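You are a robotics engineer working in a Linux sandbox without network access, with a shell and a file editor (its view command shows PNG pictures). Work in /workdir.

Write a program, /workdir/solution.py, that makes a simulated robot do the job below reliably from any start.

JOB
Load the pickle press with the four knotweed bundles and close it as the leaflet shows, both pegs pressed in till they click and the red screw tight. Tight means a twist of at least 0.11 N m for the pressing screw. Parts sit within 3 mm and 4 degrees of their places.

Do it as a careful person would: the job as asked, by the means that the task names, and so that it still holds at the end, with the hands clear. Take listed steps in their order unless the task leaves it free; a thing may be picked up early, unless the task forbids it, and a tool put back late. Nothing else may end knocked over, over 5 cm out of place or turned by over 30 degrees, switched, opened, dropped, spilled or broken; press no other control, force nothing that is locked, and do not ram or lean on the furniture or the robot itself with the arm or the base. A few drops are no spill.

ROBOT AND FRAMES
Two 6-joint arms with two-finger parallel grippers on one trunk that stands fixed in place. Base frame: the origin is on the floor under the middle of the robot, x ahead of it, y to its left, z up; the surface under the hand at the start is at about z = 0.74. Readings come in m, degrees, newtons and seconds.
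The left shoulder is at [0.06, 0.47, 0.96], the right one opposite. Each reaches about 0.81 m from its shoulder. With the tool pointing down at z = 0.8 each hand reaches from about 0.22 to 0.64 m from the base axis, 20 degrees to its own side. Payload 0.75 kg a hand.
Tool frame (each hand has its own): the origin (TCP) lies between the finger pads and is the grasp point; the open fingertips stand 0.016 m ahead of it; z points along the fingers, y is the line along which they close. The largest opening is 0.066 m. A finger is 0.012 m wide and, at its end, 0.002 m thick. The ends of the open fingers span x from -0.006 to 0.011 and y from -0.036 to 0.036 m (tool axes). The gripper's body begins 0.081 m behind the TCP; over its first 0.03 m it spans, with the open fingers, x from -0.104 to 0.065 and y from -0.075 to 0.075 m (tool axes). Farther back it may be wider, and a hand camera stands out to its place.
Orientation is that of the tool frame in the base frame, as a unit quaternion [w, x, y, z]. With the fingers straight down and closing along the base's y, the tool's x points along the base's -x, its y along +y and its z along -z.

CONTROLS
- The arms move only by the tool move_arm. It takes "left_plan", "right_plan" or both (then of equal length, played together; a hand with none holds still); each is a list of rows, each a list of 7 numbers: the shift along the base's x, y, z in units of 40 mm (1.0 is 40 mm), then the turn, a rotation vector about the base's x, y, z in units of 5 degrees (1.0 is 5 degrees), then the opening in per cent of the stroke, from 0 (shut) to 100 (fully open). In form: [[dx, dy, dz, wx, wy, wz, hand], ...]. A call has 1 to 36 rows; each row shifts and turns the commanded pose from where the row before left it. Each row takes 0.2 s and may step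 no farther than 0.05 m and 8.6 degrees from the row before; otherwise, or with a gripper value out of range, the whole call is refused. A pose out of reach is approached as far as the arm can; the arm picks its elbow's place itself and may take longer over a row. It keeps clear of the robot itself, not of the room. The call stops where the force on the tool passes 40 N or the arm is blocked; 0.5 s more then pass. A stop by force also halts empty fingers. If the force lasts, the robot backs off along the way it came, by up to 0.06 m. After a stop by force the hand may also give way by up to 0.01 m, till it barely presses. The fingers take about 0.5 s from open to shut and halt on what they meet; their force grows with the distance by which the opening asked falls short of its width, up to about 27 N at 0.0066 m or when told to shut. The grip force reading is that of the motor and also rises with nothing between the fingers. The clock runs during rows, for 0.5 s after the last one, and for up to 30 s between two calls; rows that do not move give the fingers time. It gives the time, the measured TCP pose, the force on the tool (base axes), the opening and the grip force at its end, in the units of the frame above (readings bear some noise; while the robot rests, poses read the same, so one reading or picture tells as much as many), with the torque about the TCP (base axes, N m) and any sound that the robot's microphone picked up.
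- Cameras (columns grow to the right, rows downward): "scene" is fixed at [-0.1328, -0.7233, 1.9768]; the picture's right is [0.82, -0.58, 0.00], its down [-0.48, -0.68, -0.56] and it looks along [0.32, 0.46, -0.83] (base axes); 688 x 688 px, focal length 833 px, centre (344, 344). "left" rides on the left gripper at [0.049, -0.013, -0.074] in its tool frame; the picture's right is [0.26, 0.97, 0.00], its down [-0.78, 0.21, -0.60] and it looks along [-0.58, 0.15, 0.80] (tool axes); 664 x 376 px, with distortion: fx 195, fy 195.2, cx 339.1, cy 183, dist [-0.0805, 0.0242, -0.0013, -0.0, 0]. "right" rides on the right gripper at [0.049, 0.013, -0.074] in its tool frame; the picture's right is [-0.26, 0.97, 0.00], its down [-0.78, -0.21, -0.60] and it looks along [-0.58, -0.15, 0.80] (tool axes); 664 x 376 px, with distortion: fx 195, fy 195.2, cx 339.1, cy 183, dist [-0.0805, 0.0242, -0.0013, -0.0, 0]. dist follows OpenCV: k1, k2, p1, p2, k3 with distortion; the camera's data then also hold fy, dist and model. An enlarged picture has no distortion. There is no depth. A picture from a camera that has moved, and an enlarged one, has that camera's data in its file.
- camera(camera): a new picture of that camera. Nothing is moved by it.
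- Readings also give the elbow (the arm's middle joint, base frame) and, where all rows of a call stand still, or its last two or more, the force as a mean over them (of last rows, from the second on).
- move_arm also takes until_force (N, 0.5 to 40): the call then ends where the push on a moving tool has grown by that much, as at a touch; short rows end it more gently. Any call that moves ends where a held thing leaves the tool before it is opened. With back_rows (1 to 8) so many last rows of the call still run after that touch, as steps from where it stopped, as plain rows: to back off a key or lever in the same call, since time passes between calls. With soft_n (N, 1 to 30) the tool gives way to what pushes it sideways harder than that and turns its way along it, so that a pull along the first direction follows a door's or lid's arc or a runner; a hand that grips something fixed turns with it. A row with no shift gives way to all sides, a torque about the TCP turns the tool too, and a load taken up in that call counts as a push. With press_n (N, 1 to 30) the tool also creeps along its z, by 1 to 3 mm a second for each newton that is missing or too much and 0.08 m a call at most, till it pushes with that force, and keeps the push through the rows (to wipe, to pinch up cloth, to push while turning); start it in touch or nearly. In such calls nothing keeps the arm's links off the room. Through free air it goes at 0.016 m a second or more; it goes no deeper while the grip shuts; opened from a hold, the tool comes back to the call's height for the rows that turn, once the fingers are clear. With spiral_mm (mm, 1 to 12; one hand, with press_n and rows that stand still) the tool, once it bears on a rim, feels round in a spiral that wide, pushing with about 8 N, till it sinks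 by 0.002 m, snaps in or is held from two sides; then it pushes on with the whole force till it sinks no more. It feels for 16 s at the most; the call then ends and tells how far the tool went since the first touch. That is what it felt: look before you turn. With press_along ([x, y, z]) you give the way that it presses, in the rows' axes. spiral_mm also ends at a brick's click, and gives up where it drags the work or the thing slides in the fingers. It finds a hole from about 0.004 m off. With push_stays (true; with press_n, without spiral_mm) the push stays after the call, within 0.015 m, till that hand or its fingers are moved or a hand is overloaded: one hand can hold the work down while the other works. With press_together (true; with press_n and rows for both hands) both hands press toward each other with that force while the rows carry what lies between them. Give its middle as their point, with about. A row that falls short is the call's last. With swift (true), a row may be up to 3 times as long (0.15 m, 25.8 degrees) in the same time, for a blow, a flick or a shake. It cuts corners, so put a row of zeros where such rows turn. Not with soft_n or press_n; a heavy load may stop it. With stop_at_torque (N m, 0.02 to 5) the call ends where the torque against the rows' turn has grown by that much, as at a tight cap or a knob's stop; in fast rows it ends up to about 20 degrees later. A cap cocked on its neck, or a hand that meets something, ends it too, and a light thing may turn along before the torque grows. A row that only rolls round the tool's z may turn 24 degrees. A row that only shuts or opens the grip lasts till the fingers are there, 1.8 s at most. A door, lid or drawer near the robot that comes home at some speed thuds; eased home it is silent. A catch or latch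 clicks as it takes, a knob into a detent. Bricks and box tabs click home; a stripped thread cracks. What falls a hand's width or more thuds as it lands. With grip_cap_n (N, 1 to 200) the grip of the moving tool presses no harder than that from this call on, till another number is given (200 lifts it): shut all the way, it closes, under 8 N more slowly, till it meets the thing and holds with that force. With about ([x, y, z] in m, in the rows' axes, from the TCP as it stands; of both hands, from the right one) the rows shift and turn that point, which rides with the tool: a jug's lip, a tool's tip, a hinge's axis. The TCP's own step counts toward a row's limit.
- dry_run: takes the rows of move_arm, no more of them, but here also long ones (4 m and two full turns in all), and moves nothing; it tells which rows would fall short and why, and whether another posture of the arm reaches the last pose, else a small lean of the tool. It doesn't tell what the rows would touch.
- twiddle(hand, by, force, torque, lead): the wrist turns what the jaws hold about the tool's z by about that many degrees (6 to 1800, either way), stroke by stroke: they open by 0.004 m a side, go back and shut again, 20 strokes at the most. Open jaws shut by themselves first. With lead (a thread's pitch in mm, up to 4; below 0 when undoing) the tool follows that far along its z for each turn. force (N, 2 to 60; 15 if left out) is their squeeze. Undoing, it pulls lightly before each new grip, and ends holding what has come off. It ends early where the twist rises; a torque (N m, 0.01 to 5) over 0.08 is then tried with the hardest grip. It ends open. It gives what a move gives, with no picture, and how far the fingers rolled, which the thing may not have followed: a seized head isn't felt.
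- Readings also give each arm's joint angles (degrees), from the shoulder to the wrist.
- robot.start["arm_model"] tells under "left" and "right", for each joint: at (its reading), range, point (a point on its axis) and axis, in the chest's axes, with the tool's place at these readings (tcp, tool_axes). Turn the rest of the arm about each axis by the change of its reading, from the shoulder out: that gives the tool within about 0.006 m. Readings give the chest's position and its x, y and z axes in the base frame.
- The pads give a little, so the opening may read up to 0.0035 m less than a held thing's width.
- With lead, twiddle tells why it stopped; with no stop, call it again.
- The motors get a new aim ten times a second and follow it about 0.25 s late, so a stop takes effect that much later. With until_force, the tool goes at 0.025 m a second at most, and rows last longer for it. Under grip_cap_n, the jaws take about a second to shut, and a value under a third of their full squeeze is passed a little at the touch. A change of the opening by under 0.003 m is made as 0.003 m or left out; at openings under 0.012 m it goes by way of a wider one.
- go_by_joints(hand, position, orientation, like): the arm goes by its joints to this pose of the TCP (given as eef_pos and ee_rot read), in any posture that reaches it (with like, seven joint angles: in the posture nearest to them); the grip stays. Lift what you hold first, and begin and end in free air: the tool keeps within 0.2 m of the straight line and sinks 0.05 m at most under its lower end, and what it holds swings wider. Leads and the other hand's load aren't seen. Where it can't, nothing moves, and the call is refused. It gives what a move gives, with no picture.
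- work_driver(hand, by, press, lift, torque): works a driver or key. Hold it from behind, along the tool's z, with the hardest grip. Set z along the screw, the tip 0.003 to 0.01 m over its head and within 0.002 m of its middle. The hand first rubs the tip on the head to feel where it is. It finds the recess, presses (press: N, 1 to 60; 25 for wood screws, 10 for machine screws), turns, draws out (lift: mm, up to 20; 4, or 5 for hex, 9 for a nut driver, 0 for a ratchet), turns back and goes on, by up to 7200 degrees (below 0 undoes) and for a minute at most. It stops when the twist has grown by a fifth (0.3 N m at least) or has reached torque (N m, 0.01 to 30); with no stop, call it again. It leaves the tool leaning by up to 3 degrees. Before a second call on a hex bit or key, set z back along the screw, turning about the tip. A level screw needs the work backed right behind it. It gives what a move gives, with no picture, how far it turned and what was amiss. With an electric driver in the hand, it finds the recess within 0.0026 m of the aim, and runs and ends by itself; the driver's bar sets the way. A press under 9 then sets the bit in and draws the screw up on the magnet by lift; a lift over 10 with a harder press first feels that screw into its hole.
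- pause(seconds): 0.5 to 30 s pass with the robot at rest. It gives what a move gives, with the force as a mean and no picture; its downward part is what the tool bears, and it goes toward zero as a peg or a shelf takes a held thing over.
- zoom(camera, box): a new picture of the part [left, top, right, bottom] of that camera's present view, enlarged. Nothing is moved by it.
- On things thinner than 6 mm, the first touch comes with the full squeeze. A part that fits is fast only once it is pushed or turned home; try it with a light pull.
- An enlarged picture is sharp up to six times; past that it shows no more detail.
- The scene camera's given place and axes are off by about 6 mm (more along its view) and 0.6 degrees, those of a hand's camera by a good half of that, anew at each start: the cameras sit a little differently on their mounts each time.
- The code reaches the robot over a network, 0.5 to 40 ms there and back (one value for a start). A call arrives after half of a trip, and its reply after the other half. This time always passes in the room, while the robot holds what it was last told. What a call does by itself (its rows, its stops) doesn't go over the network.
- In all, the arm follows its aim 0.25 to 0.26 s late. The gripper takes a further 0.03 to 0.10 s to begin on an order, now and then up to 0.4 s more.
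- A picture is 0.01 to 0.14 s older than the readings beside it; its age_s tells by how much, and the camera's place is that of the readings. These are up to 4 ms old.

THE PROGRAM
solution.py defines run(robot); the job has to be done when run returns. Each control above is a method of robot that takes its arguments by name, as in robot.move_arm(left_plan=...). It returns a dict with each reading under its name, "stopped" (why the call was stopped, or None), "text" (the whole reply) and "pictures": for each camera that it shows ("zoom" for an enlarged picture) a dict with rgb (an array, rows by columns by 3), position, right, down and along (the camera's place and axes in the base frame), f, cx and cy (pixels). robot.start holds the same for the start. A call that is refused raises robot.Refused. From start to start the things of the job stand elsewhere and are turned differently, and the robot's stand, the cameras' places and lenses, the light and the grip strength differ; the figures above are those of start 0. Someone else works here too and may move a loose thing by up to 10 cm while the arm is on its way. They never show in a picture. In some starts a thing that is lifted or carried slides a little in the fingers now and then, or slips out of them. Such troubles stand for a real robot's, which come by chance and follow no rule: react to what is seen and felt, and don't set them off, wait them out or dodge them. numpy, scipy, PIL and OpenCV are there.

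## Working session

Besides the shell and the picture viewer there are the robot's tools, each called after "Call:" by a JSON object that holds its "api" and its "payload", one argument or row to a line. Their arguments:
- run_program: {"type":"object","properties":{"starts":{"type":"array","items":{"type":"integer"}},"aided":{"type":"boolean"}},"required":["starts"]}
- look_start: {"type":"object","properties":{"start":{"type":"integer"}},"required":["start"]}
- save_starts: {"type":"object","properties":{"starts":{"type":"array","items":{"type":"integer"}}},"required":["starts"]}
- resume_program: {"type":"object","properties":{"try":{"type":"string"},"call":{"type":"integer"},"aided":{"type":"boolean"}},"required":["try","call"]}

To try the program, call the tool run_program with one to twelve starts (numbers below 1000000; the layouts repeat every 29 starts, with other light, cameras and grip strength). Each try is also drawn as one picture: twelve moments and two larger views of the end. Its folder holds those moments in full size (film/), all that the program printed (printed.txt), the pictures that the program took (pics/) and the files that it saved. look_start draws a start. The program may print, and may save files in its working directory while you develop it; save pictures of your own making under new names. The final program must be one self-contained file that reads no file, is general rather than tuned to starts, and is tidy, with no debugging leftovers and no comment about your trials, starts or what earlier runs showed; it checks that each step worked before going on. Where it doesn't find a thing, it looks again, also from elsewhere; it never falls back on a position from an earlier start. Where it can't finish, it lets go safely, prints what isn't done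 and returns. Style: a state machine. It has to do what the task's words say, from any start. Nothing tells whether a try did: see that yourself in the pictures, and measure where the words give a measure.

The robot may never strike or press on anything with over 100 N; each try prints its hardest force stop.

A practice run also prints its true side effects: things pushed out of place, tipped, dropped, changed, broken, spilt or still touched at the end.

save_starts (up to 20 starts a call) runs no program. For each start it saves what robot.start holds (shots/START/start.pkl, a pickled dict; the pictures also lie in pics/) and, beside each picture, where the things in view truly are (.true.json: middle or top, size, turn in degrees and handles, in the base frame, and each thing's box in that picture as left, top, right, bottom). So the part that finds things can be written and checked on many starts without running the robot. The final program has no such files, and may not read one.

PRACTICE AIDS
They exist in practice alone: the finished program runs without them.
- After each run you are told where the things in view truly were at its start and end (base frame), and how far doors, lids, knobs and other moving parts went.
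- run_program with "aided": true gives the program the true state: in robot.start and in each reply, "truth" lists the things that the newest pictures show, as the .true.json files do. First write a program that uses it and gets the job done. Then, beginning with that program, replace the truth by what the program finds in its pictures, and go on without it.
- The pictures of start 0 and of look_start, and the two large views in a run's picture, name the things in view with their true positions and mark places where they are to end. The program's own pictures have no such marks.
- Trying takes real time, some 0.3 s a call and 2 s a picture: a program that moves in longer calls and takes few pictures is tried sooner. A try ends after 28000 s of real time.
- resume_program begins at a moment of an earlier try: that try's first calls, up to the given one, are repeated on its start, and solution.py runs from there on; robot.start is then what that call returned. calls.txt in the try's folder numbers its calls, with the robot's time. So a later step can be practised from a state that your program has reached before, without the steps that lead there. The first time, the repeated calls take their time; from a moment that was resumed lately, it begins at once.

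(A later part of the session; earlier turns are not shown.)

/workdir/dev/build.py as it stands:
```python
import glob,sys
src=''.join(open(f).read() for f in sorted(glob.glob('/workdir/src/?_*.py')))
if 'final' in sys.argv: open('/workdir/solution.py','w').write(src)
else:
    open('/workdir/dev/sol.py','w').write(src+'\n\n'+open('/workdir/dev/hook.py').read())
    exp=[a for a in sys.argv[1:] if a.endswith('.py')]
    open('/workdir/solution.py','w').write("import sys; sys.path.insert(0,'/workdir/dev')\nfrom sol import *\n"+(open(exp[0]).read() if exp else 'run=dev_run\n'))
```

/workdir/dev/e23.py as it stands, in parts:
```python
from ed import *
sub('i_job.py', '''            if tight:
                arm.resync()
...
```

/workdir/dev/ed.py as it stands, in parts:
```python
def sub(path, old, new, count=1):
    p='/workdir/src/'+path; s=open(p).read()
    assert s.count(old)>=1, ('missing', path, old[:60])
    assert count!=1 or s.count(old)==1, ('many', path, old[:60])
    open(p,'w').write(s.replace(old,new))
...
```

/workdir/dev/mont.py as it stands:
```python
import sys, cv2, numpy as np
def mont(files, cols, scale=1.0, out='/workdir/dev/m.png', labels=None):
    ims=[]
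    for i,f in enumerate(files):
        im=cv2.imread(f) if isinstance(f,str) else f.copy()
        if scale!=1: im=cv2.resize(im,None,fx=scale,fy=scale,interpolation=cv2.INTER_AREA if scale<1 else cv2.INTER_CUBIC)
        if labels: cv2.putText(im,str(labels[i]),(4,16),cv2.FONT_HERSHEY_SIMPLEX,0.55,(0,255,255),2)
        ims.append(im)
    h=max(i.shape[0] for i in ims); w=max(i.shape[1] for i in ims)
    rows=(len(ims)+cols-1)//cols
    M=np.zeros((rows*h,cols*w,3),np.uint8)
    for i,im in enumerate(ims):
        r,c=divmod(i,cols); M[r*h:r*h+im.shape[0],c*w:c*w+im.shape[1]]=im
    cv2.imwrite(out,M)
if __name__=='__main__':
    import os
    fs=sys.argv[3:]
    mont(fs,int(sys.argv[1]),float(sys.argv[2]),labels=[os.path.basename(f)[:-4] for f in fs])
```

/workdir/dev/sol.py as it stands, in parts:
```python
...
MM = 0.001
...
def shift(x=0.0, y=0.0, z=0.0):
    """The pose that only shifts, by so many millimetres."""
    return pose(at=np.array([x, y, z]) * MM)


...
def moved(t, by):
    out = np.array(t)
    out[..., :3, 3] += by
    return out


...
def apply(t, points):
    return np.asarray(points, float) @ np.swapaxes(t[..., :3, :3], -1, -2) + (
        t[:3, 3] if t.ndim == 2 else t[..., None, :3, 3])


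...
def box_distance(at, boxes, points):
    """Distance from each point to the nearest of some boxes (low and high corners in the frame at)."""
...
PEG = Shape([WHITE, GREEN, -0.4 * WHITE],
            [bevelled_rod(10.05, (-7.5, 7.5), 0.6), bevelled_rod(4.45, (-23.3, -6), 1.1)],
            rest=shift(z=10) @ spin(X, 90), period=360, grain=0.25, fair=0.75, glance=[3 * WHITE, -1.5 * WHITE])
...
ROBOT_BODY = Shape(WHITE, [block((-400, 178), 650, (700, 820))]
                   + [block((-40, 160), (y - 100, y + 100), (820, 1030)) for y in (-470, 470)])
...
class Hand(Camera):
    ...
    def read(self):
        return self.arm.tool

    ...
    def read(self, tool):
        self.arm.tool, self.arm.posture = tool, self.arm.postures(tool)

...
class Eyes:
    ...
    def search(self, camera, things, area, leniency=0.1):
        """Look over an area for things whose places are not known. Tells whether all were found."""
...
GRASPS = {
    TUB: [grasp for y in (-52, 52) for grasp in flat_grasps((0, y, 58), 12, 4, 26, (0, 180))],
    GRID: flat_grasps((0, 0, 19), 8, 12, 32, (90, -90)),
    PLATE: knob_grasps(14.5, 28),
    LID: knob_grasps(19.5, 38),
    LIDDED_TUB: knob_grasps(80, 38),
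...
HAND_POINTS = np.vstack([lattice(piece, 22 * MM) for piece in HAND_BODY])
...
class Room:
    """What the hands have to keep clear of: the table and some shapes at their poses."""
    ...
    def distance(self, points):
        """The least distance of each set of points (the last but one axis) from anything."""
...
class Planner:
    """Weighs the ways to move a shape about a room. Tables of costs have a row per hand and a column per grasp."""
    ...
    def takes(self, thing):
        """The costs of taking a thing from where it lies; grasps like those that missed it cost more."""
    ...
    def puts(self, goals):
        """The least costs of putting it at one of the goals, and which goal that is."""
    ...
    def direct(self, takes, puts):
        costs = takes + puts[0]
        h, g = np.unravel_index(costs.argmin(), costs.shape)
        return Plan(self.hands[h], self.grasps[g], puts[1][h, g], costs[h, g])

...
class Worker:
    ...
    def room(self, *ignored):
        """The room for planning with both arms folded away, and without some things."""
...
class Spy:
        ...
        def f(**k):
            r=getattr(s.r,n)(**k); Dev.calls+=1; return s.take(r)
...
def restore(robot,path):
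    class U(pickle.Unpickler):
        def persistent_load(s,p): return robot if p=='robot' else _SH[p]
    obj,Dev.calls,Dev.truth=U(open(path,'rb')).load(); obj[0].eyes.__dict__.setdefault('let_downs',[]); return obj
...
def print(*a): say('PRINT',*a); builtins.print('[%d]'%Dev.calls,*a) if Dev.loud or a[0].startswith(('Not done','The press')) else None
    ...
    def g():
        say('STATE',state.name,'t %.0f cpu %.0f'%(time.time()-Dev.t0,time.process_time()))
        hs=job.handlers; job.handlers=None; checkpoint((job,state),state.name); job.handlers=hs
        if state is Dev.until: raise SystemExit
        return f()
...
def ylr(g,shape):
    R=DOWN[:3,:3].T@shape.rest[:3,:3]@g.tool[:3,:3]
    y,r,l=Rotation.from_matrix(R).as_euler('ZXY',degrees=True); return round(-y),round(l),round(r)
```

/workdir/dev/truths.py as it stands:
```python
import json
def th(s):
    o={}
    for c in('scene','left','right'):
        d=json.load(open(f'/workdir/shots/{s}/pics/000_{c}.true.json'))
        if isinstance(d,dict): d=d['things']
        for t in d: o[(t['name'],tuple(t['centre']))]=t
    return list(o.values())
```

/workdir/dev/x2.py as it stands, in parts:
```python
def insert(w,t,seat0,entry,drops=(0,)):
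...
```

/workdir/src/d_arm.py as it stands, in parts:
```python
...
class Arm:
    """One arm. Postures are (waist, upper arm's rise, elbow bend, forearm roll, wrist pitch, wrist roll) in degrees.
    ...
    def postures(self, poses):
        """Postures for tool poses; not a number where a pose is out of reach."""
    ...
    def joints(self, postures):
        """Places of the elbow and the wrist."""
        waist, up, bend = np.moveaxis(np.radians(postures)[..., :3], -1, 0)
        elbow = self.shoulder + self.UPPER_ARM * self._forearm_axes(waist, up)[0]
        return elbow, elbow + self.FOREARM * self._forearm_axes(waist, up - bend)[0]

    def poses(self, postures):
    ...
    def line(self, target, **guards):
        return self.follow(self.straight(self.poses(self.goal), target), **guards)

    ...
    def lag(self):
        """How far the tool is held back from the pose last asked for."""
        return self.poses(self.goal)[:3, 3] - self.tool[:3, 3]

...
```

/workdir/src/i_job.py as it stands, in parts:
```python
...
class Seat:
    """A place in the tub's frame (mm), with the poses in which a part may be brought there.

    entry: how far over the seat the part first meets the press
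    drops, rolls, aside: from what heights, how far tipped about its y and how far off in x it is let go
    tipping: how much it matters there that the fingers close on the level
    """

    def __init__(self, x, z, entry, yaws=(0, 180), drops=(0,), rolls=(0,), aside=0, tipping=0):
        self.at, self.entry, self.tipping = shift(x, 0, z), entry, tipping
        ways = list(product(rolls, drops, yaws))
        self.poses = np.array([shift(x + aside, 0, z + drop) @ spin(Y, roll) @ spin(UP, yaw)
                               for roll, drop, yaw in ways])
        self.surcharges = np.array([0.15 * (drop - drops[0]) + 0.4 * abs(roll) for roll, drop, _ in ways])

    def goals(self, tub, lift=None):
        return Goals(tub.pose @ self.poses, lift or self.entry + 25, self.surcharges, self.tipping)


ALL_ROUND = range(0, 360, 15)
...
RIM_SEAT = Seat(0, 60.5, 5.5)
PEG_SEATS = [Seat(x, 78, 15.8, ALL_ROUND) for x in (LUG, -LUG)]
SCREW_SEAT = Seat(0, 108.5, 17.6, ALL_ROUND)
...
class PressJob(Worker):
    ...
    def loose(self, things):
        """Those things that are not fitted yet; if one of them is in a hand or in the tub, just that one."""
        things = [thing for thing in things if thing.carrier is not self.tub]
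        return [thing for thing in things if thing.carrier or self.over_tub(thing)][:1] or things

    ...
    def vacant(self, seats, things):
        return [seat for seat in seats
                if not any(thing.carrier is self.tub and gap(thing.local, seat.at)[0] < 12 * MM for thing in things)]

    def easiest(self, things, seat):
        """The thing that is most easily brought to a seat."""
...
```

```bash
cd /workdir; sed -n 127,300p src/g_planner.py; grep -n "ROBOT_BODY =" -A6 src/b_shapes.py
```

```text
class Room:
    """What the hands have to keep clear of: the table and some shapes at their poses."""

    def __init__(self, obstacles):
        self.obstacles = obstacles

    def distance(self, points):
        """The least distance of each set of points (the last but one axis) from anything."""
        nearest = points[..., 2] - TABLE
        for shape, at in self.obstacles:
            close = norm(points - at[:3, 3]) < shape.radius + 0.04
            if close.any():
                found = (stalk_distance(at, points[close]) if shape is BUNDLE
                         else box_distance(at, shape.boxes, points[close]))
                nearest[close] = np.minimum(nearest[close], found)
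        return nearest.min(-1)

    def leeway(self, points):
        """The least distance of each set of points from anything but the boards' decks, as seen from above."""
        corner, cell = np.array([-0.2, -1.0]), 2 * MM
        plan = np.ones((1000, 700), np.uint8)
        for shape, at in self.obstacles:
            for piece in shape.blocks[shape in BOARDS:]:
                cv2.fillConvexPoly(plan, cv2.convexHull(np.int32((apply(at, piece)[:, :2] - corner) / cell)), 0)
        x, y = np.moveaxis(np.int32((points[..., :2] - corner) / cell), -1, 0)
        return cell * cv2.distanceTransform(plan, cv2.DIST_L2, 5)[y, x].min(-1)

    def clearance(self, tools, opening, load=np.zeros((0, 3))):
        """The least gap at each of some tool poses; load holds the points of a held thing in the tool frame."""
        points = np.vstack([finger_points(opening), load])
        gaps = np.minimum(self.distance(apply(tools, points)), self.distance(apply(tools, HAND_POINTS)) - BODY_MARGIN)
        for shape, at in self.obstacles:
            close = (gaps < 15 * MM) & (norm(tools[:, :3, 3] - at[:3, 3]) < shape.radius + 0.08)
            if shape in (TUB, GRID) and close.any():
                brims = (apply(at, shape.brims) - tools[close, None, :3, 3]) @ tools[close, :3, :3]
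                found = finger_distance(brims, opening)
                if shape is TUB:
                    bulk = hand_shape(opening).boxes[:len(HAND_BODY) + 2]
                    found = np.minimum(found, box_distance(np.eye(4), bulk, brims) - 0.7 * BODY_MARGIN)
                gaps[close] = np.minimum(gaps[close], found.min(1))
        return gaps


def strain(hand, tools, lift=30, stretch=0):
    """How awkward some tool poses and the ways to them are for an arm; infinite where it cannot do them.

    stretch is how many degrees nearer than usual the joints may come to their stops.
    """
    postures = hand.arm.postures(hand.as_read(np.stack([tools, backed(tools, 45), raised(tools, lift)])))
    slack = hand.arm.slack(postures).min(0)
    swing = np.nan_to_num(np.ptp(postures, axis=0).max(-1), nan=99)
    bend = np.nan_to_num(postures[..., 2].min(0))
    cost = (3 * np.exp(-np.maximum(slack, -stretch) / 8) + 8 * np.exp(-bend / 18)
            + (angle_between(tools[..., :3, 2], -UP) / 45) ** 2)
    return np.where((slack > -stretch) & (swing < 45), cost, np.inf)


def crowding(gaps):
    return np.where(gaps > -1.5 * MM, 2 * np.exp(-np.maximum(gaps, -2 * MM) / (2.5 * MM)), np.inf)


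def pick_cost(room, tool, grasp):
    return crowding(room.clearance(np.array([backed(tool, mm) for mm in (0, 10, 25)]), grasp.opening).min())


def place_cost(room, tool, grasp):
    held = room.clearance(np.array([raised(tool, mm) for mm in (0, 15, 35)]), grasp.width)
    freed = room.clearance(np.array([backed(tool, mm) for mm in (0, 12, 30)]), grasp.freed)
    return 2.5 * crowding(min(held.min(), freed.min()))


class Goals:
    """Poses at one of which a thing is to be put, coming down from lift (mm) above, with a surcharge for each.

    tipping is the surcharge for fingers that close along the vertical instead of the level.
    """

    def __init__(self, poses, lift=32, surcharges=0, tipping=0):
        self.poses, self.lift, self.surcharges, self.tipping = poses, lift, surcharges, tipping


class Plan:
    """One hand takes a thing with a grasp and puts it at one of some goals, given by its index."""

    def __init__(self, hand, grasp, choice, cost):
        self.hand, self.grasp, self.choice, self.cost = hand, grasp, choice, cost


def cheapest(bounds, extra, limit=400):
    """The index with the least sum of a cheap bound and a dear extra cost, and that sum."""
    best, least = None, np.inf
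    for flat in np.argsort(bounds, axis=None)[:limit]:
        index = np.unravel_index(flat, bounds.shape)
        if not bounds[index] < least - 0.1:
            break
        cost = bounds[index] + extra(*index)
        if cost < least:
            best, least = index, cost
    return best, least


class Planner:
    """Weighs the ways to move a shape about a room. Tables of costs have a row per hand and a column per grasp."""

    def __init__(self, room, hands, grasps, stretch=0):
        self.room, self.hands, self.grasps, self.stretch = room, hands, grasps, stretch
        self.tools = np.array([grasp.tool for grasp in grasps])
        self.misfits = np.array([grasp.cost for grasp in grasps])

    def strains(self, poses, lift=30):
        return np.array([strain(hand, poses[..., None, :, :] @ self.tools, lift, self.stretch) for hand in self.hands])

    def pick_cost(self, at, g):
        return pick_cost(self.room, at @ self.tools[g], self.grasps[g])

    def place_cost(self, at, g):
        return place_cost(self.room, at @ self.tools[g], self.grasps[g])

    def takes(self, thing):
        """The costs of taking a thing from where it lies; grasps like those that missed it cost more."""
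        costs = self.strains(thing.pose)
        for g in np.flatnonzero(np.isfinite(costs).any(0)):
            costs[:, g] += self.pick_cost(thing.pose, g)
        for hand, missed in thing.misses:
            apart = np.array([gap(missed, thing.pose @ tool) for tool in self.tools]) / [20 * MM, 25]
            costs[self.hands.index(hand)] += 3 * np.exp(-norm(apart) ** 2) + 0.5 * (apart[:, 0] < 2)
        return costs

    def handiest(self, thing):
        """The plan that just gets at a thing most easily."""
        costs = self.takes(thing) + [grasp.askew / 12 + min(grasp.cost, 3) / 2 for grasp in self.grasps]
        h, g = np.unravel_index(costs.argmin(), costs.shape)
        return Plan(self.hands[h], self.grasps[g], None, costs[h, g])

    def puts(self, goals):
        """The least costs of putting it at one of the goals, and which goal that is."""
        tipped = abs(goals.poses[:, 2, :3] @ self.tools[:, :3, 1].T)
        bounds = (self.strains(goals.poses, goals.lift) + self.misfits + np.reshape(goals.surcharges, (-1, 1))
                  + goals.tipping * np.maximum(tipped - 0.15, 0))
        costs = np.full((len(self.hands), len(self.grasps)), np.inf)
        choices = np.zeros(costs.shape, int)
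        crowded = lru_cache(maxsize=None)(lambda goal, g: self.place_cost(goals.poses[goal], g))
        for h, g in np.ndindex(costs.shape):
            index, costs[h, g] = cheapest(bounds[h, :, g], lambda goal: crowded(goal, g))
            choices[h, g] = index[0] if index else 0
        return costs, choices

    def direct(self, takes, puts):
        costs = takes + puts[0]
        h, g = np.unravel_index(costs.argmin(), costs.shape)
        return Plan(self.hands[h], self.grasps[g], puts[1][h, g], costs[h, g])

    def relay(self, takes, puts, stages, stranded):
        """The plan to set the shape down at a stage from which it goes on best, or else at the least stranded cost."""
        strains, legs = self.strains(stages), {}
        bounds = (strains + takes[:, None]).min((0, 2)) + np.minimum((strains + puts[0][:, None]).min((0, 2)), stranded)

        def excess(s):
            legs[s], first = cheapest(strains[:, s] + takes, lambda _, g: self.place_cost(stages[s], g), 12)
            second = cheapest(strains[:, s] + puts[0], lambda _, g: self.pick_cost(stages[s], g), 12)[1]
            return first + min(second, stranded[s]) - bounds[s]

        index, cost = cheapest(bounds, excess, 60)
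        if index is None:
            return Plan(None, None, None, np.inf)
        h, g = legs[index[0]]
        return Plan(self.hands[h], self.grasps[g], index[0], cost)


def free_way(room, hand, target):
    """Postures that lead a hand to a target pose clear of everything, as low as that allows."""
    arm, load = hand.arm, hand.load_points()
    start, goal = arm.goal, arm.postures(hand.as_read(target))
159:ROBOT_BODY = Shape(WHITE, [block((-400, 178), 650, (700, 820))]
160-                   + [block((-40, 160), (y - 100, y + 100), (820, 1030)) for y in (-470, 470)])
161-LIMB = Shape(-WHITE, [block((-40, 340), 42, 42)])
162-NEXT_TABLE = Shape(WHITE, [block((-200, 500), (-1200, -645), (0, 280))])
163-
164-
165-def fingers(width, backs=(0, 64), margin=0.0):
```

```bash
cd /workdir; cat dev/base.py; cat > dev/t_body.py <<'EOF'
import re,glob,sys
sys.path.insert(0,'/workdir/dev')
src=''.join(open(f).read() for f in sorted(glob.glob('/workdir/src/?_*.py'))); exec(src)
def arm(side):
    a=Arm.__new__(Arm); a.shoulder=np.array([.06,.47 if side=='left' else -.47,.96]); return a
rows=[]
for d in sorted(glob.glob('/workdir/runs/0[56][13678]_start*')+glob.glob('/workdir/runs/065_start*')):
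    try: L=open(d+'/dev.txt').read().split('\n')
    except: continue
    trav={}; line=None; reach=False
    for l in L:
        m=re.search(r'travel (\w+) \[(.*?)\] q \[(.*?)\]',l)
        if m: trav[m[1]]=(np.fromstring(m[2],sep=' '),np.fromstring(m[3],sep=' '))
        m=re.search(r'line (\w+) \[(.*?)\] lag.* w (\S+)',l)
        if m: line=(m[1],np.fromstring(m[2],sep=' ')/1000,float(m[3])); reach=False
        if 'REACH' in l: reach=True
        if 'CLICK' in l and line[2]>10:
            t,q=trav[line[0]]; a=arm(line[0]); T=moved(a.poses(q),line[1]-t)
            P=apply(T,HAND_POINTS); g=box_distance(np.eye(4),ROBOT_BODY.boxes,P)
            e,w=a.joints(a.postures(T)); limb=np.linspace(e,w,8).tolist()+np.linspace(w,T[:3,3]-.09*T[:3,2],5).tolist()
            gl=box_distance(np.eye(4),ROBOT_BODY.boxes,np.array(limb))
            rows.append((g.min()*1000,gl.min()*1000,d[-12:],line[0],reach,l.split()[-1],P[g.argmin()].round(3),(HAND_POINTS[g.argmin()]*1000).round()))
for r in sorted(rows,key=lambda r:r[0])[:24]: print('%.0f limb %.0f'%r[:2],*r[2:])
print(len(rows),[r[:3] for r in rows if r[4]])
EOF
python3 dev/t_body.py 2>&1 | grep -v Deprec | tail -28
```

```text
"""loads the src modules into one namespace for offline tests"""
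import glob, sys, pickle, time
sys.path.insert(0,'/workdir/dev')
def load(upto='z',ns=None):
    for f in sorted(glob.glob('/workdir/src/?_*.py')):
        if f.split('/')[-1][0]<=upto: exec(compile(open(f).read(),f,'exec'),ns)
load('z',globals())
np.set_printoptions(precision=2,suppress=True,linewidth=170)
from mont import mont
from truths import th
KIND={'pickle press tub':TUB,'drain grid':GRID,'pressing plate':PLATE,'pickle press lid':LID,'knotweed bundle':BUNDLE,'locking peg':PEG,'pressing screw':SCREW,'knotweed bundle board':BUNDLE_BOARD,'pickle press board':PRESS_BOARD,'pickle press leaflet':LEAFLET}
def truth_pose(t):
    sh=KIND[t['name']]; R=spin(UP,t['yaw'])
    if t['tilt']>45 and sh is not BUNDLE: R=R@spin(X,t['tilt'])
    T=moved(R,np.array(t['centre']))
    if sh is BUNDLE: return T
    if sh is PEG: return T@shift(z=8)
    if sh is SCREW: return T@shift(z=15.5)
    return T@shift(z=-t['size'][2]*500)
def draw(v,items,im=None,col=(0,0,255),sp=3):
    im=v.rgb[...,::-1].copy() if im is None else im
    for sh,T in items:
        P,n,hole=v.outline(sh,T,sp)
        for x,y in np.round(v.pixels(P)).astype(int): im[y,x]=col
    return im
-0 limb 70 /061_start15 right True True [0.178 0.06  0.819] [ 65.  30. -81.]
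9 limb 70 s/056_start0 right True False [0.156 0.039 0.829] [ 65.  30. -81.]
11 limb 82 /058_start13 right True True [0.185 0.08  0.829] [ 65.  30. -96.]
14 limb 88 /065_start92 right False True [0.187 0.069 0.831] [  65.   36. -111.]
14 limb 86 s/058_start1 right True False [0.184 0.098 0.833] [ 65.  30. -81.]
15 limb 74 /065_start87 right True False [0.143 0.036 0.835] [ 65.  30. -81.]
15 limb 84 065_start100 right True False [0.176 0.066 0.835] [ 65.  30. -81.]
16 limb 76 s/057_start2 right True False [0.18  0.047 0.836] [ 65. -10. -81.]
21 limb 92 /058_start16 right False True [0.191 0.092 0.836] [ 65.  30. -96.]
25 limb 95 /057_start19 right False True [ 0.184 -0.061  0.845] [  65.   36. -160.]
26 limb 100 s/061_start3 right False True [0.195 0.085 0.84 ] [  65.   36. -111.]
28 limb 97 /065_start88 right False True [0.194 0.066 0.842] [ 65.  30. -96.]
28 limb 99 /065_start89 right True False [0.191 0.08  0.845] [ 65.  30. -81.]
30 limb 99 /058_start19 right False True [0.205 0.054 0.833] [  65.   36. -160.]
31 limb 99 /065_start88 right False True [ 0.199 -0.03   0.843] [ 65.  30. -81.]
32 limb 99 s/058_start8 right False True [0.206 0.084 0.837] [  65.   36. -160.]
33 limb 105 /056_start26 right False True [0.202 0.048 0.843] [ 65.  30. -81.]
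34 limb 107 065_start110 right False True [0.192 0.11  0.851] [  65.   36. -144.]
38 limb 101 /063_start62 right False True [ 0.191 -0.044  0.855] [ 24.  75. -81.]
39 limb 113 /057_start25 right False True [0.207 0.069 0.846] [  65.   36. -160.]
41 limb 113 /063_start79 right False True [0.202 0.087 0.853] [  65.   36. -127.]
43 limb 113 /053_start10 right False True [0.203 0.041 0.854] [ 65.  30. -96.]
43 limb 116 /056_start21 right False True [0.211 0.041 0.847] [  65.   36. -111.]
44 limb 118 065_start112 right False True [0.21  0.088 0.849] [  65.   36. -144.]
93 [(np.float32(8.944571), np.float32(70.02496), 's/056_start0'), (np.float32(16.118168), np.float32(76.48679), 's/057_start2'), (np.float32(14.425297), np.float32(86.34469), 's/058_start1'), (np.float32(11.2827), np.float32(81.59366), '/058_start13'), (np.float32(-0.32670796), np.float32(70.11704), '/061_start15'), (np.float32(15.374303), np.float32(83.563354), '065_start100'), (np.float32(15.298009), np.float32(74.10398), '/065_start87'), (np.float32(28.41751), np.float32(99.27627), '/065_start89')]
```

```bash
cd /workdir; cp -r src dev/src_v11; cat > dev/e25.py <<'EOF'
from ed import *
sub('g_planner.py', '''    tipping is the surcharge for fingers that close along the vertical instead of the level.
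    """

    def __init__(self, poses, lift=32, surcharges=0, tipping=0):
        self.poses, self.lift, self.surcharges, self.tipping = poses, lift, surcharges, tipping
''', '''    tipping is the surcharge for fingers that close along the vertical instead of the level.
    pushed says that the arm will be aimed past the goal, which the robot does not allow close to its own body.
    """

    def __init__(self, poses, lift=32, surcharges=0, tipping=0, pushed=False):
        self.poses, self.lift, self.surcharges, self.tipping, self.pushed = poses, lift, surcharges, tipping, pushed
''')
sub('g_planner.py', '''        costs = np.full((len(self.hands), len(self.grasps)), np.inf)
        choices''', '''        if goals.pushed:
            points = apply(goals.poses[:, None] @ self.tools, HAND_POINTS)
            bounds += 5 * np.clip(1 - Room([(ROBOT_BODY, np.eye(4))]).distance(points) / (32 * MM), 0, 1)
        costs = np.full((len(self.hands), len(self.grasps)), np.inf)
        choices''')
sub('i_job.py', '''    tipping: how much it matters there that the fingers close on the level
    """

    def __init__(self, x, z, entry, yaws=(0, 180), drops=(0,), rolls=(0,), aside=0, tipping=0):
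        self.at, self.entry, self.tipping = shift(x, 0, z), entry, tipping
''', '''    tipping: how much it matters there that the fingers close on the level
    pushed: whether the part has to be pushed home
    """

    def __init__(self, x, z, entry, yaws=(0, 180), drops=(0,), rolls=(0,), aside=0, tipping=0, pushed=False):
        self.at, self.entry, self.tipping, self.pushed = shift(x, 0, z), entry, tipping, pushed
''')
sub('i_job.py', 'self.surcharges, self.tipping)', 'self.surcharges, self.tipping, self.pushed)')
sub('i_job.py', 'Seat(x, 78, 15.8, ALL_ROUND)', 'Seat(x, 78, 15.8, ALL_ROUND, pushed=True)')
EOF
cd dev; python3 e25.py; cd ..; awk 'length>120' src/*.py; python3 dev/build.py; cp dev/final_v2.py solution.py; sed -n '150,$p' dev/hook.py; cat > dev/t_push.py <<'EOF'
import sys,glob,time; sys.path.insert(0,'/workdir/dev')
import sol; from sol import *
sol.say=lambda *a: None
def ylr2(g): return ylr(g,PEG)
for d in sorted(glob.glob('/workdir/runs/06[35]_start*')):
    for ck in sorted(glob.glob(d+'/ck_PEGS_*.pkl'),key=lambda f:int(f.split('_')[-1][:-4]))[:3]:
        job,_=restore(None,ck)
        seats=job.vacant(PEG_SEATS,job.pegs)
        if not seats or not all(t.known for t in job.things) or any(h.load for h in job.hands): continue
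        peg=job.easiest(job.loose(job.pegs),seats[0]); out=[]
        for pushed in (False,True):
            g=seats[0].goals(job.tub); g.pushed=pushed; t=time.time()
            p=Planner(job.room(peg),job.hands,GRASPS[PEG]); takes,puts=p.takes(peg),p.puts(g); plan=p.direct(takes,puts)
            gap_=Room([(ROBOT_BODY,np.eye(4))]).distance(apply(g.poses[plan.choice]@plan.grasp.tool,HAND_POINTS)[None])[0]
            h,k=np.unravel_index(puts[0].argmin(),puts[0].shape)
            g2=Room([(ROBOT_BODY,np.eye(4))]).distance(apply(g.poses[puts[1][h,k]]@p.tools[k],HAND_POINTS)[None])[0]
            out.append((gap_,'%s cost %.1f gap %.0f (best put %s %.1f gap %.0f) %.2fs'%(plan.hand.name,plan.cost,gap_*1000,job.hands[h].name,puts[0].min(),g2*1000,time.time()-t)))
        if out[0][0]<.034: print(ck[14:],'|',out[0][1],'->',out[1][1])
EOF
cd /tmp && python3 /workdir/dev/t_push.py
```

```text
Dev.loud=False; Dev.lastfit=None
def _logged(job,state,f):
    def g():
        say('STATE',state.name,'t %.0f cpu %.0f'%(time.time()-Dev.t0,time.process_time()))
        hs=job.handlers; job.handlers=None; checkpoint((job,state),state.name); job.handlers=hs
        if state is Dev.until: raise SystemExit
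        return f()
    return g
Dev.until=None; PressJob.PATIENCE=7
def dev_run(robot,until=None,ck=None):
    robot=Spy(robot); Dev.until=until; first=State.SURVEY
    job=PressJob(robot) if ck is None else None
    if ck: job,first=restore(robot,ck); job.handlers={k:getattr(job,v) for k,v in _HANDLERS.items()}
    job.handlers={k:_logged(job,k,f) for k,f in job.handlers.items()}
    if ck and first is not State.SURVEY: job.handlers[State.SURVEY]=lambda: first
    try: job.run()
    except SystemExit: pass
    except Exception: say('CRASH',traceback.format_exc()); builtins.print(traceback.format_exc()[-600:])
    say('FINAL',all_true(job))
    say('END t %.0f cpu %.0f'%(time.time()-Dev.t0,time.process_time()))
_HANDLERS=dict(zip(State,'survey place_tub fit_grid fit_bundle fit_plate fit_lid fit_peg fit_screw tighten clear'.split()))
wrap_method(Eyes,'rummage',lambda s,r,c,t,*a: say('RUMMAGE',t.name,t.known and (t.pose[:3,3].round(3),angle_between(t.pose[:3,:3]@t.shape.rest[2,:3],UP).round(),versus(t.shape,t.pose))))
wrap_method(Planner,'handiest',lambda s,r,*a: say('handiest %.1f'%r.cost,r.hand.name,*ylr(r.grasp,a[0].shape),r.grasp.askew,r.grasp.width))
wrap_method(PressJob,'move_aside',lambda s,r,t,site: say('ASIDE',t.name,t.pose[:2,3].round(3),'site',site[:2,3].round(3)))
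wrap_method(PressJob,'place_tub',lambda s,r: say('SITE',s.tub.pose[:2,3].round(3),yaw_of(s.tub.pose).round()))

def ylr(g,shape):
    R=DOWN[:3,:3].T@shape.rest[:3,:3]@g.tool[:3,:3]
    y,r,l=Rotation.from_matrix(R).as_euler('ZXY',degrees=True); return round(-y),round(l),round(r)
```

```bash
cd /tmp; ls /workdir/runs/065_start87/ | tr '\n' ' '; sed -i 's/if not seats or not all(t.known for t in job.things) or any(h.load for h in job.hands): continue/if not seats or not all(t.local is not None for t in job.things): print(ck[14:],"skip"); continue/' /workdir/dev/t_push.py; python3 /workdir/dev/t_push.py | cut -c1-200 | head -40
```

```text
calls.txt ck_BUNDLES_223.pkl ck_BUNDLES_307.pkl ck_BUNDLES_362.pkl ck_BUNDLES_424.pkl ck_BUNDLES_475.pkl ck_BUNDLES_528.pkl ck_CLEAR_1036.pkl ck_GRID_150.pkl ck_LID_617.pkl ck_PEGS_654.pkl ck_PEGS_671.pkl ck_PEGS_762.pkl ck_PEGS_863.pkl ck_PEGS_883.pkl ck_PLATE_539.pkl ck_SCREW_883.pkl ck_SCREW_926.pkl ck_SURVEY_2.pkl ck_TIGHTEN_979.pkl ck_TUB_121.pkl dev.txt film film.png o pics printed.txt solution.py v 
```

```bash
cd /tmp; sed -i 's/^sol.say=.*/sol.say=lambda *a: None; from builtins import print/' /workdir/dev/t_push.py; python3 /workdir/dev/t_push.py | cut -c1-200 | head -40
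```

```text
063_start62/ck_PEGS_532.pkl | left cost inf gap -130 (best put left 3.1 gap 106) 0.95s -> left cost inf gap -130 (best put left 3.1 gap 106) 1.16s
063_start62/ck_PEGS_626.pkl | left cost inf gap -131 (best put left 3.0 gap 74) 1.14s -> left cost inf gap -131 (best put left 3.0 gap 74) 0.98s
063_start62/ck_PEGS_712.pkl skip
063_start64/ck_PEGS_809.pkl | left cost inf gap -129 (best put left 2.9 gap 106) 1.06s -> left cost inf gap -129 (best put left 2.9 gap 106) 1.02s
063_start64/ck_PEGS_883.pkl | left cost inf gap -129 (best put left 3.2 gap 106) 0.86s -> left cost inf gap -129 (best put left 3.2 gap 106) 1.07s
063_start64/ck_PEGS_961.pkl skip
063_start68/ck_PEGS_545.pkl | left cost inf gap -130 (best put left 3.2 gap 106) 0.79s -> left cost inf gap -130 (best put left 3.2 gap 106) 1.12s
063_start68/ck_PEGS_631.pkl | left cost inf gap -131 (best put left 3.0 gap 28) 0.97s -> left cost inf gap -131 (best put left 3.0 gap 96) 0.87s
063_start68/ck_PEGS_706.pkl skip
063_start69/ck_PEGS_677.pkl | left cost inf gap -128 (best put left 2.9 gap 55) 0.99s -> left cost inf gap -128 (best put left 2.9 gap 55) 0.98s
063_start69/ck_PEGS_753.pkl skip
063_start70/ck_PEGS_561.pkl | left cost inf gap -130 (best put left 2.9 gap 26) 1.04s -> left cost inf gap -130 (best put left 2.9 gap 88) 0.98s
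063_start70/ck_PEGS_635.pkl skip
063_start74/ck_PEGS_565.pkl | left cost inf gap -130 (best put left 3.2 gap 105) 0.86s -> left cost inf gap -130 (best put left 3.2 gap 105) 1.13s
063_start74/ck_PEGS_641.pkl | left cost inf gap -129 (best put left 2.9 gap 34) 1.00s -> left cost inf gap -129 (best put left 2.9 gap 34) 1.07s
063_start74/ck_PEGS_716.pkl skip
063_start75/ck_PEGS_1292.pkl | right cost 6.3 gap 32 (best put left 3.1 gap 93) 0.94s -> right cost 6.3 gap 32 (best put left 3.1 gap 93) 1.10s
063_start78/ck_PEGS_713.pkl | left cost inf gap -132 (best put left 2.9 gap 86) 1.08s -> left cost inf gap -132 (best put left 2.9 gap 86) 1.03s
063_start78/ck_PEGS_789.pkl skip
063_start79/ck_PEGS_511.pkl | right cost 6.5 gap 33 (best put left 2.9 gap 65) 0.93s -> right cost 6.5 gap 33 (best put left 2.9 gap 65) 1.10s
063_start79/ck_PEGS_609.pkl skip
063_start80/ck_PEGS_586.pkl | left cost inf gap -128 (best put left 3.0 gap 35) 1.02s -> left cost inf gap -128 (best put left 3.0 gap 35) 1.01s
065_start100/ck_PEGS_661.pkl | right cost 6.2 gap 11 (best put left 2.9 gap 105) 1.08s -> right cost 6.8 gap 91 (best put left 2.9 gap 105) 1.16s
065_start100/ck_PEGS_718.pkl | left cost inf gap -129 (best put right 2.9 gap 103) 1.15s -> left cost inf gap -129 (best put right 2.9 gap 103) 1.21s
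065_start100/ck_PEGS_737.pkl | left cost inf gap -129 (best put right 2.9 gap 103) 1.14s -> left cost inf gap -129 (best put right 2.9 gap 103) 1.17s
065_start106/ck_PEGS_832.pkl | left cost inf gap -130 (best put right 3.5 gap 105) 0.82s -> left cost inf gap -130 (best put right 3.5 gap 105) 0.97s
065_start106/ck_PEGS_846.pkl | left cost inf gap -130 (best put right 3.5 gap 105) 0.79s -> left cost inf gap -130 (best put right 3.5 gap 105) 0.93s
065_start110/ck_PEGS_757.pkl skip
065_start111/ck_PEGS_796.pkl skip
065_start112/ck_PEGS_680.pkl | left cost inf gap -132 (best put left 3.2 gap 103) 0.83s -> left cost inf gap -132 (best put left 3.2 gap 103) 1.04s
065_start112/ck_PEGS_768.pkl skip
065_start88/ck_PEGS_652.pkl | left cost inf gap -127 (best put left 2.9 gap 108) 0.97s -> left cost inf gap -127 (best put left 2.9 gap 108) 1.02s
065_start88/ck_PEGS_741.pkl skip
065_start89/ck_PEGS_823.pkl | left cost inf gap -129 (best put left 3.1 gap 107) 0.63s -> left cost inf gap -129 (best put left 3.1 gap 107) 0.87s
065_start92/ck_PEGS_793.pkl | right cost 5.4 gap 19 (best put left 2.9 gap 38) 0.93s -> right cost 5.5 gap 78 (best put left 2.9 gap 38) 0.96s
065_start92/ck_PEGS_844.pkl | left cost inf gap -130 (best put left 3.2 gap 107) 0.69s -> left cost inf gap -130 (best put left 3.2 gap 107) 0.83s
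065_start92/ck_PEGS_932.pkl skip
065_start95/ck_PEGS_697.pkl | left cost inf gap -129 (best put right 3.0 gap 95) 0.87s -> left cost inf gap -129 (best put right 3.0 gap 95) 1.06s
```

```bash
cd /workdir; python3 dev/build.py final; cp solution.py dev/final_v3.py; python3 -c "import ast;ast.parse(open('solution.py').read())"; diff dev/final_v2.py solution.py | grep -c '^[<>]'
```

```text
17
```

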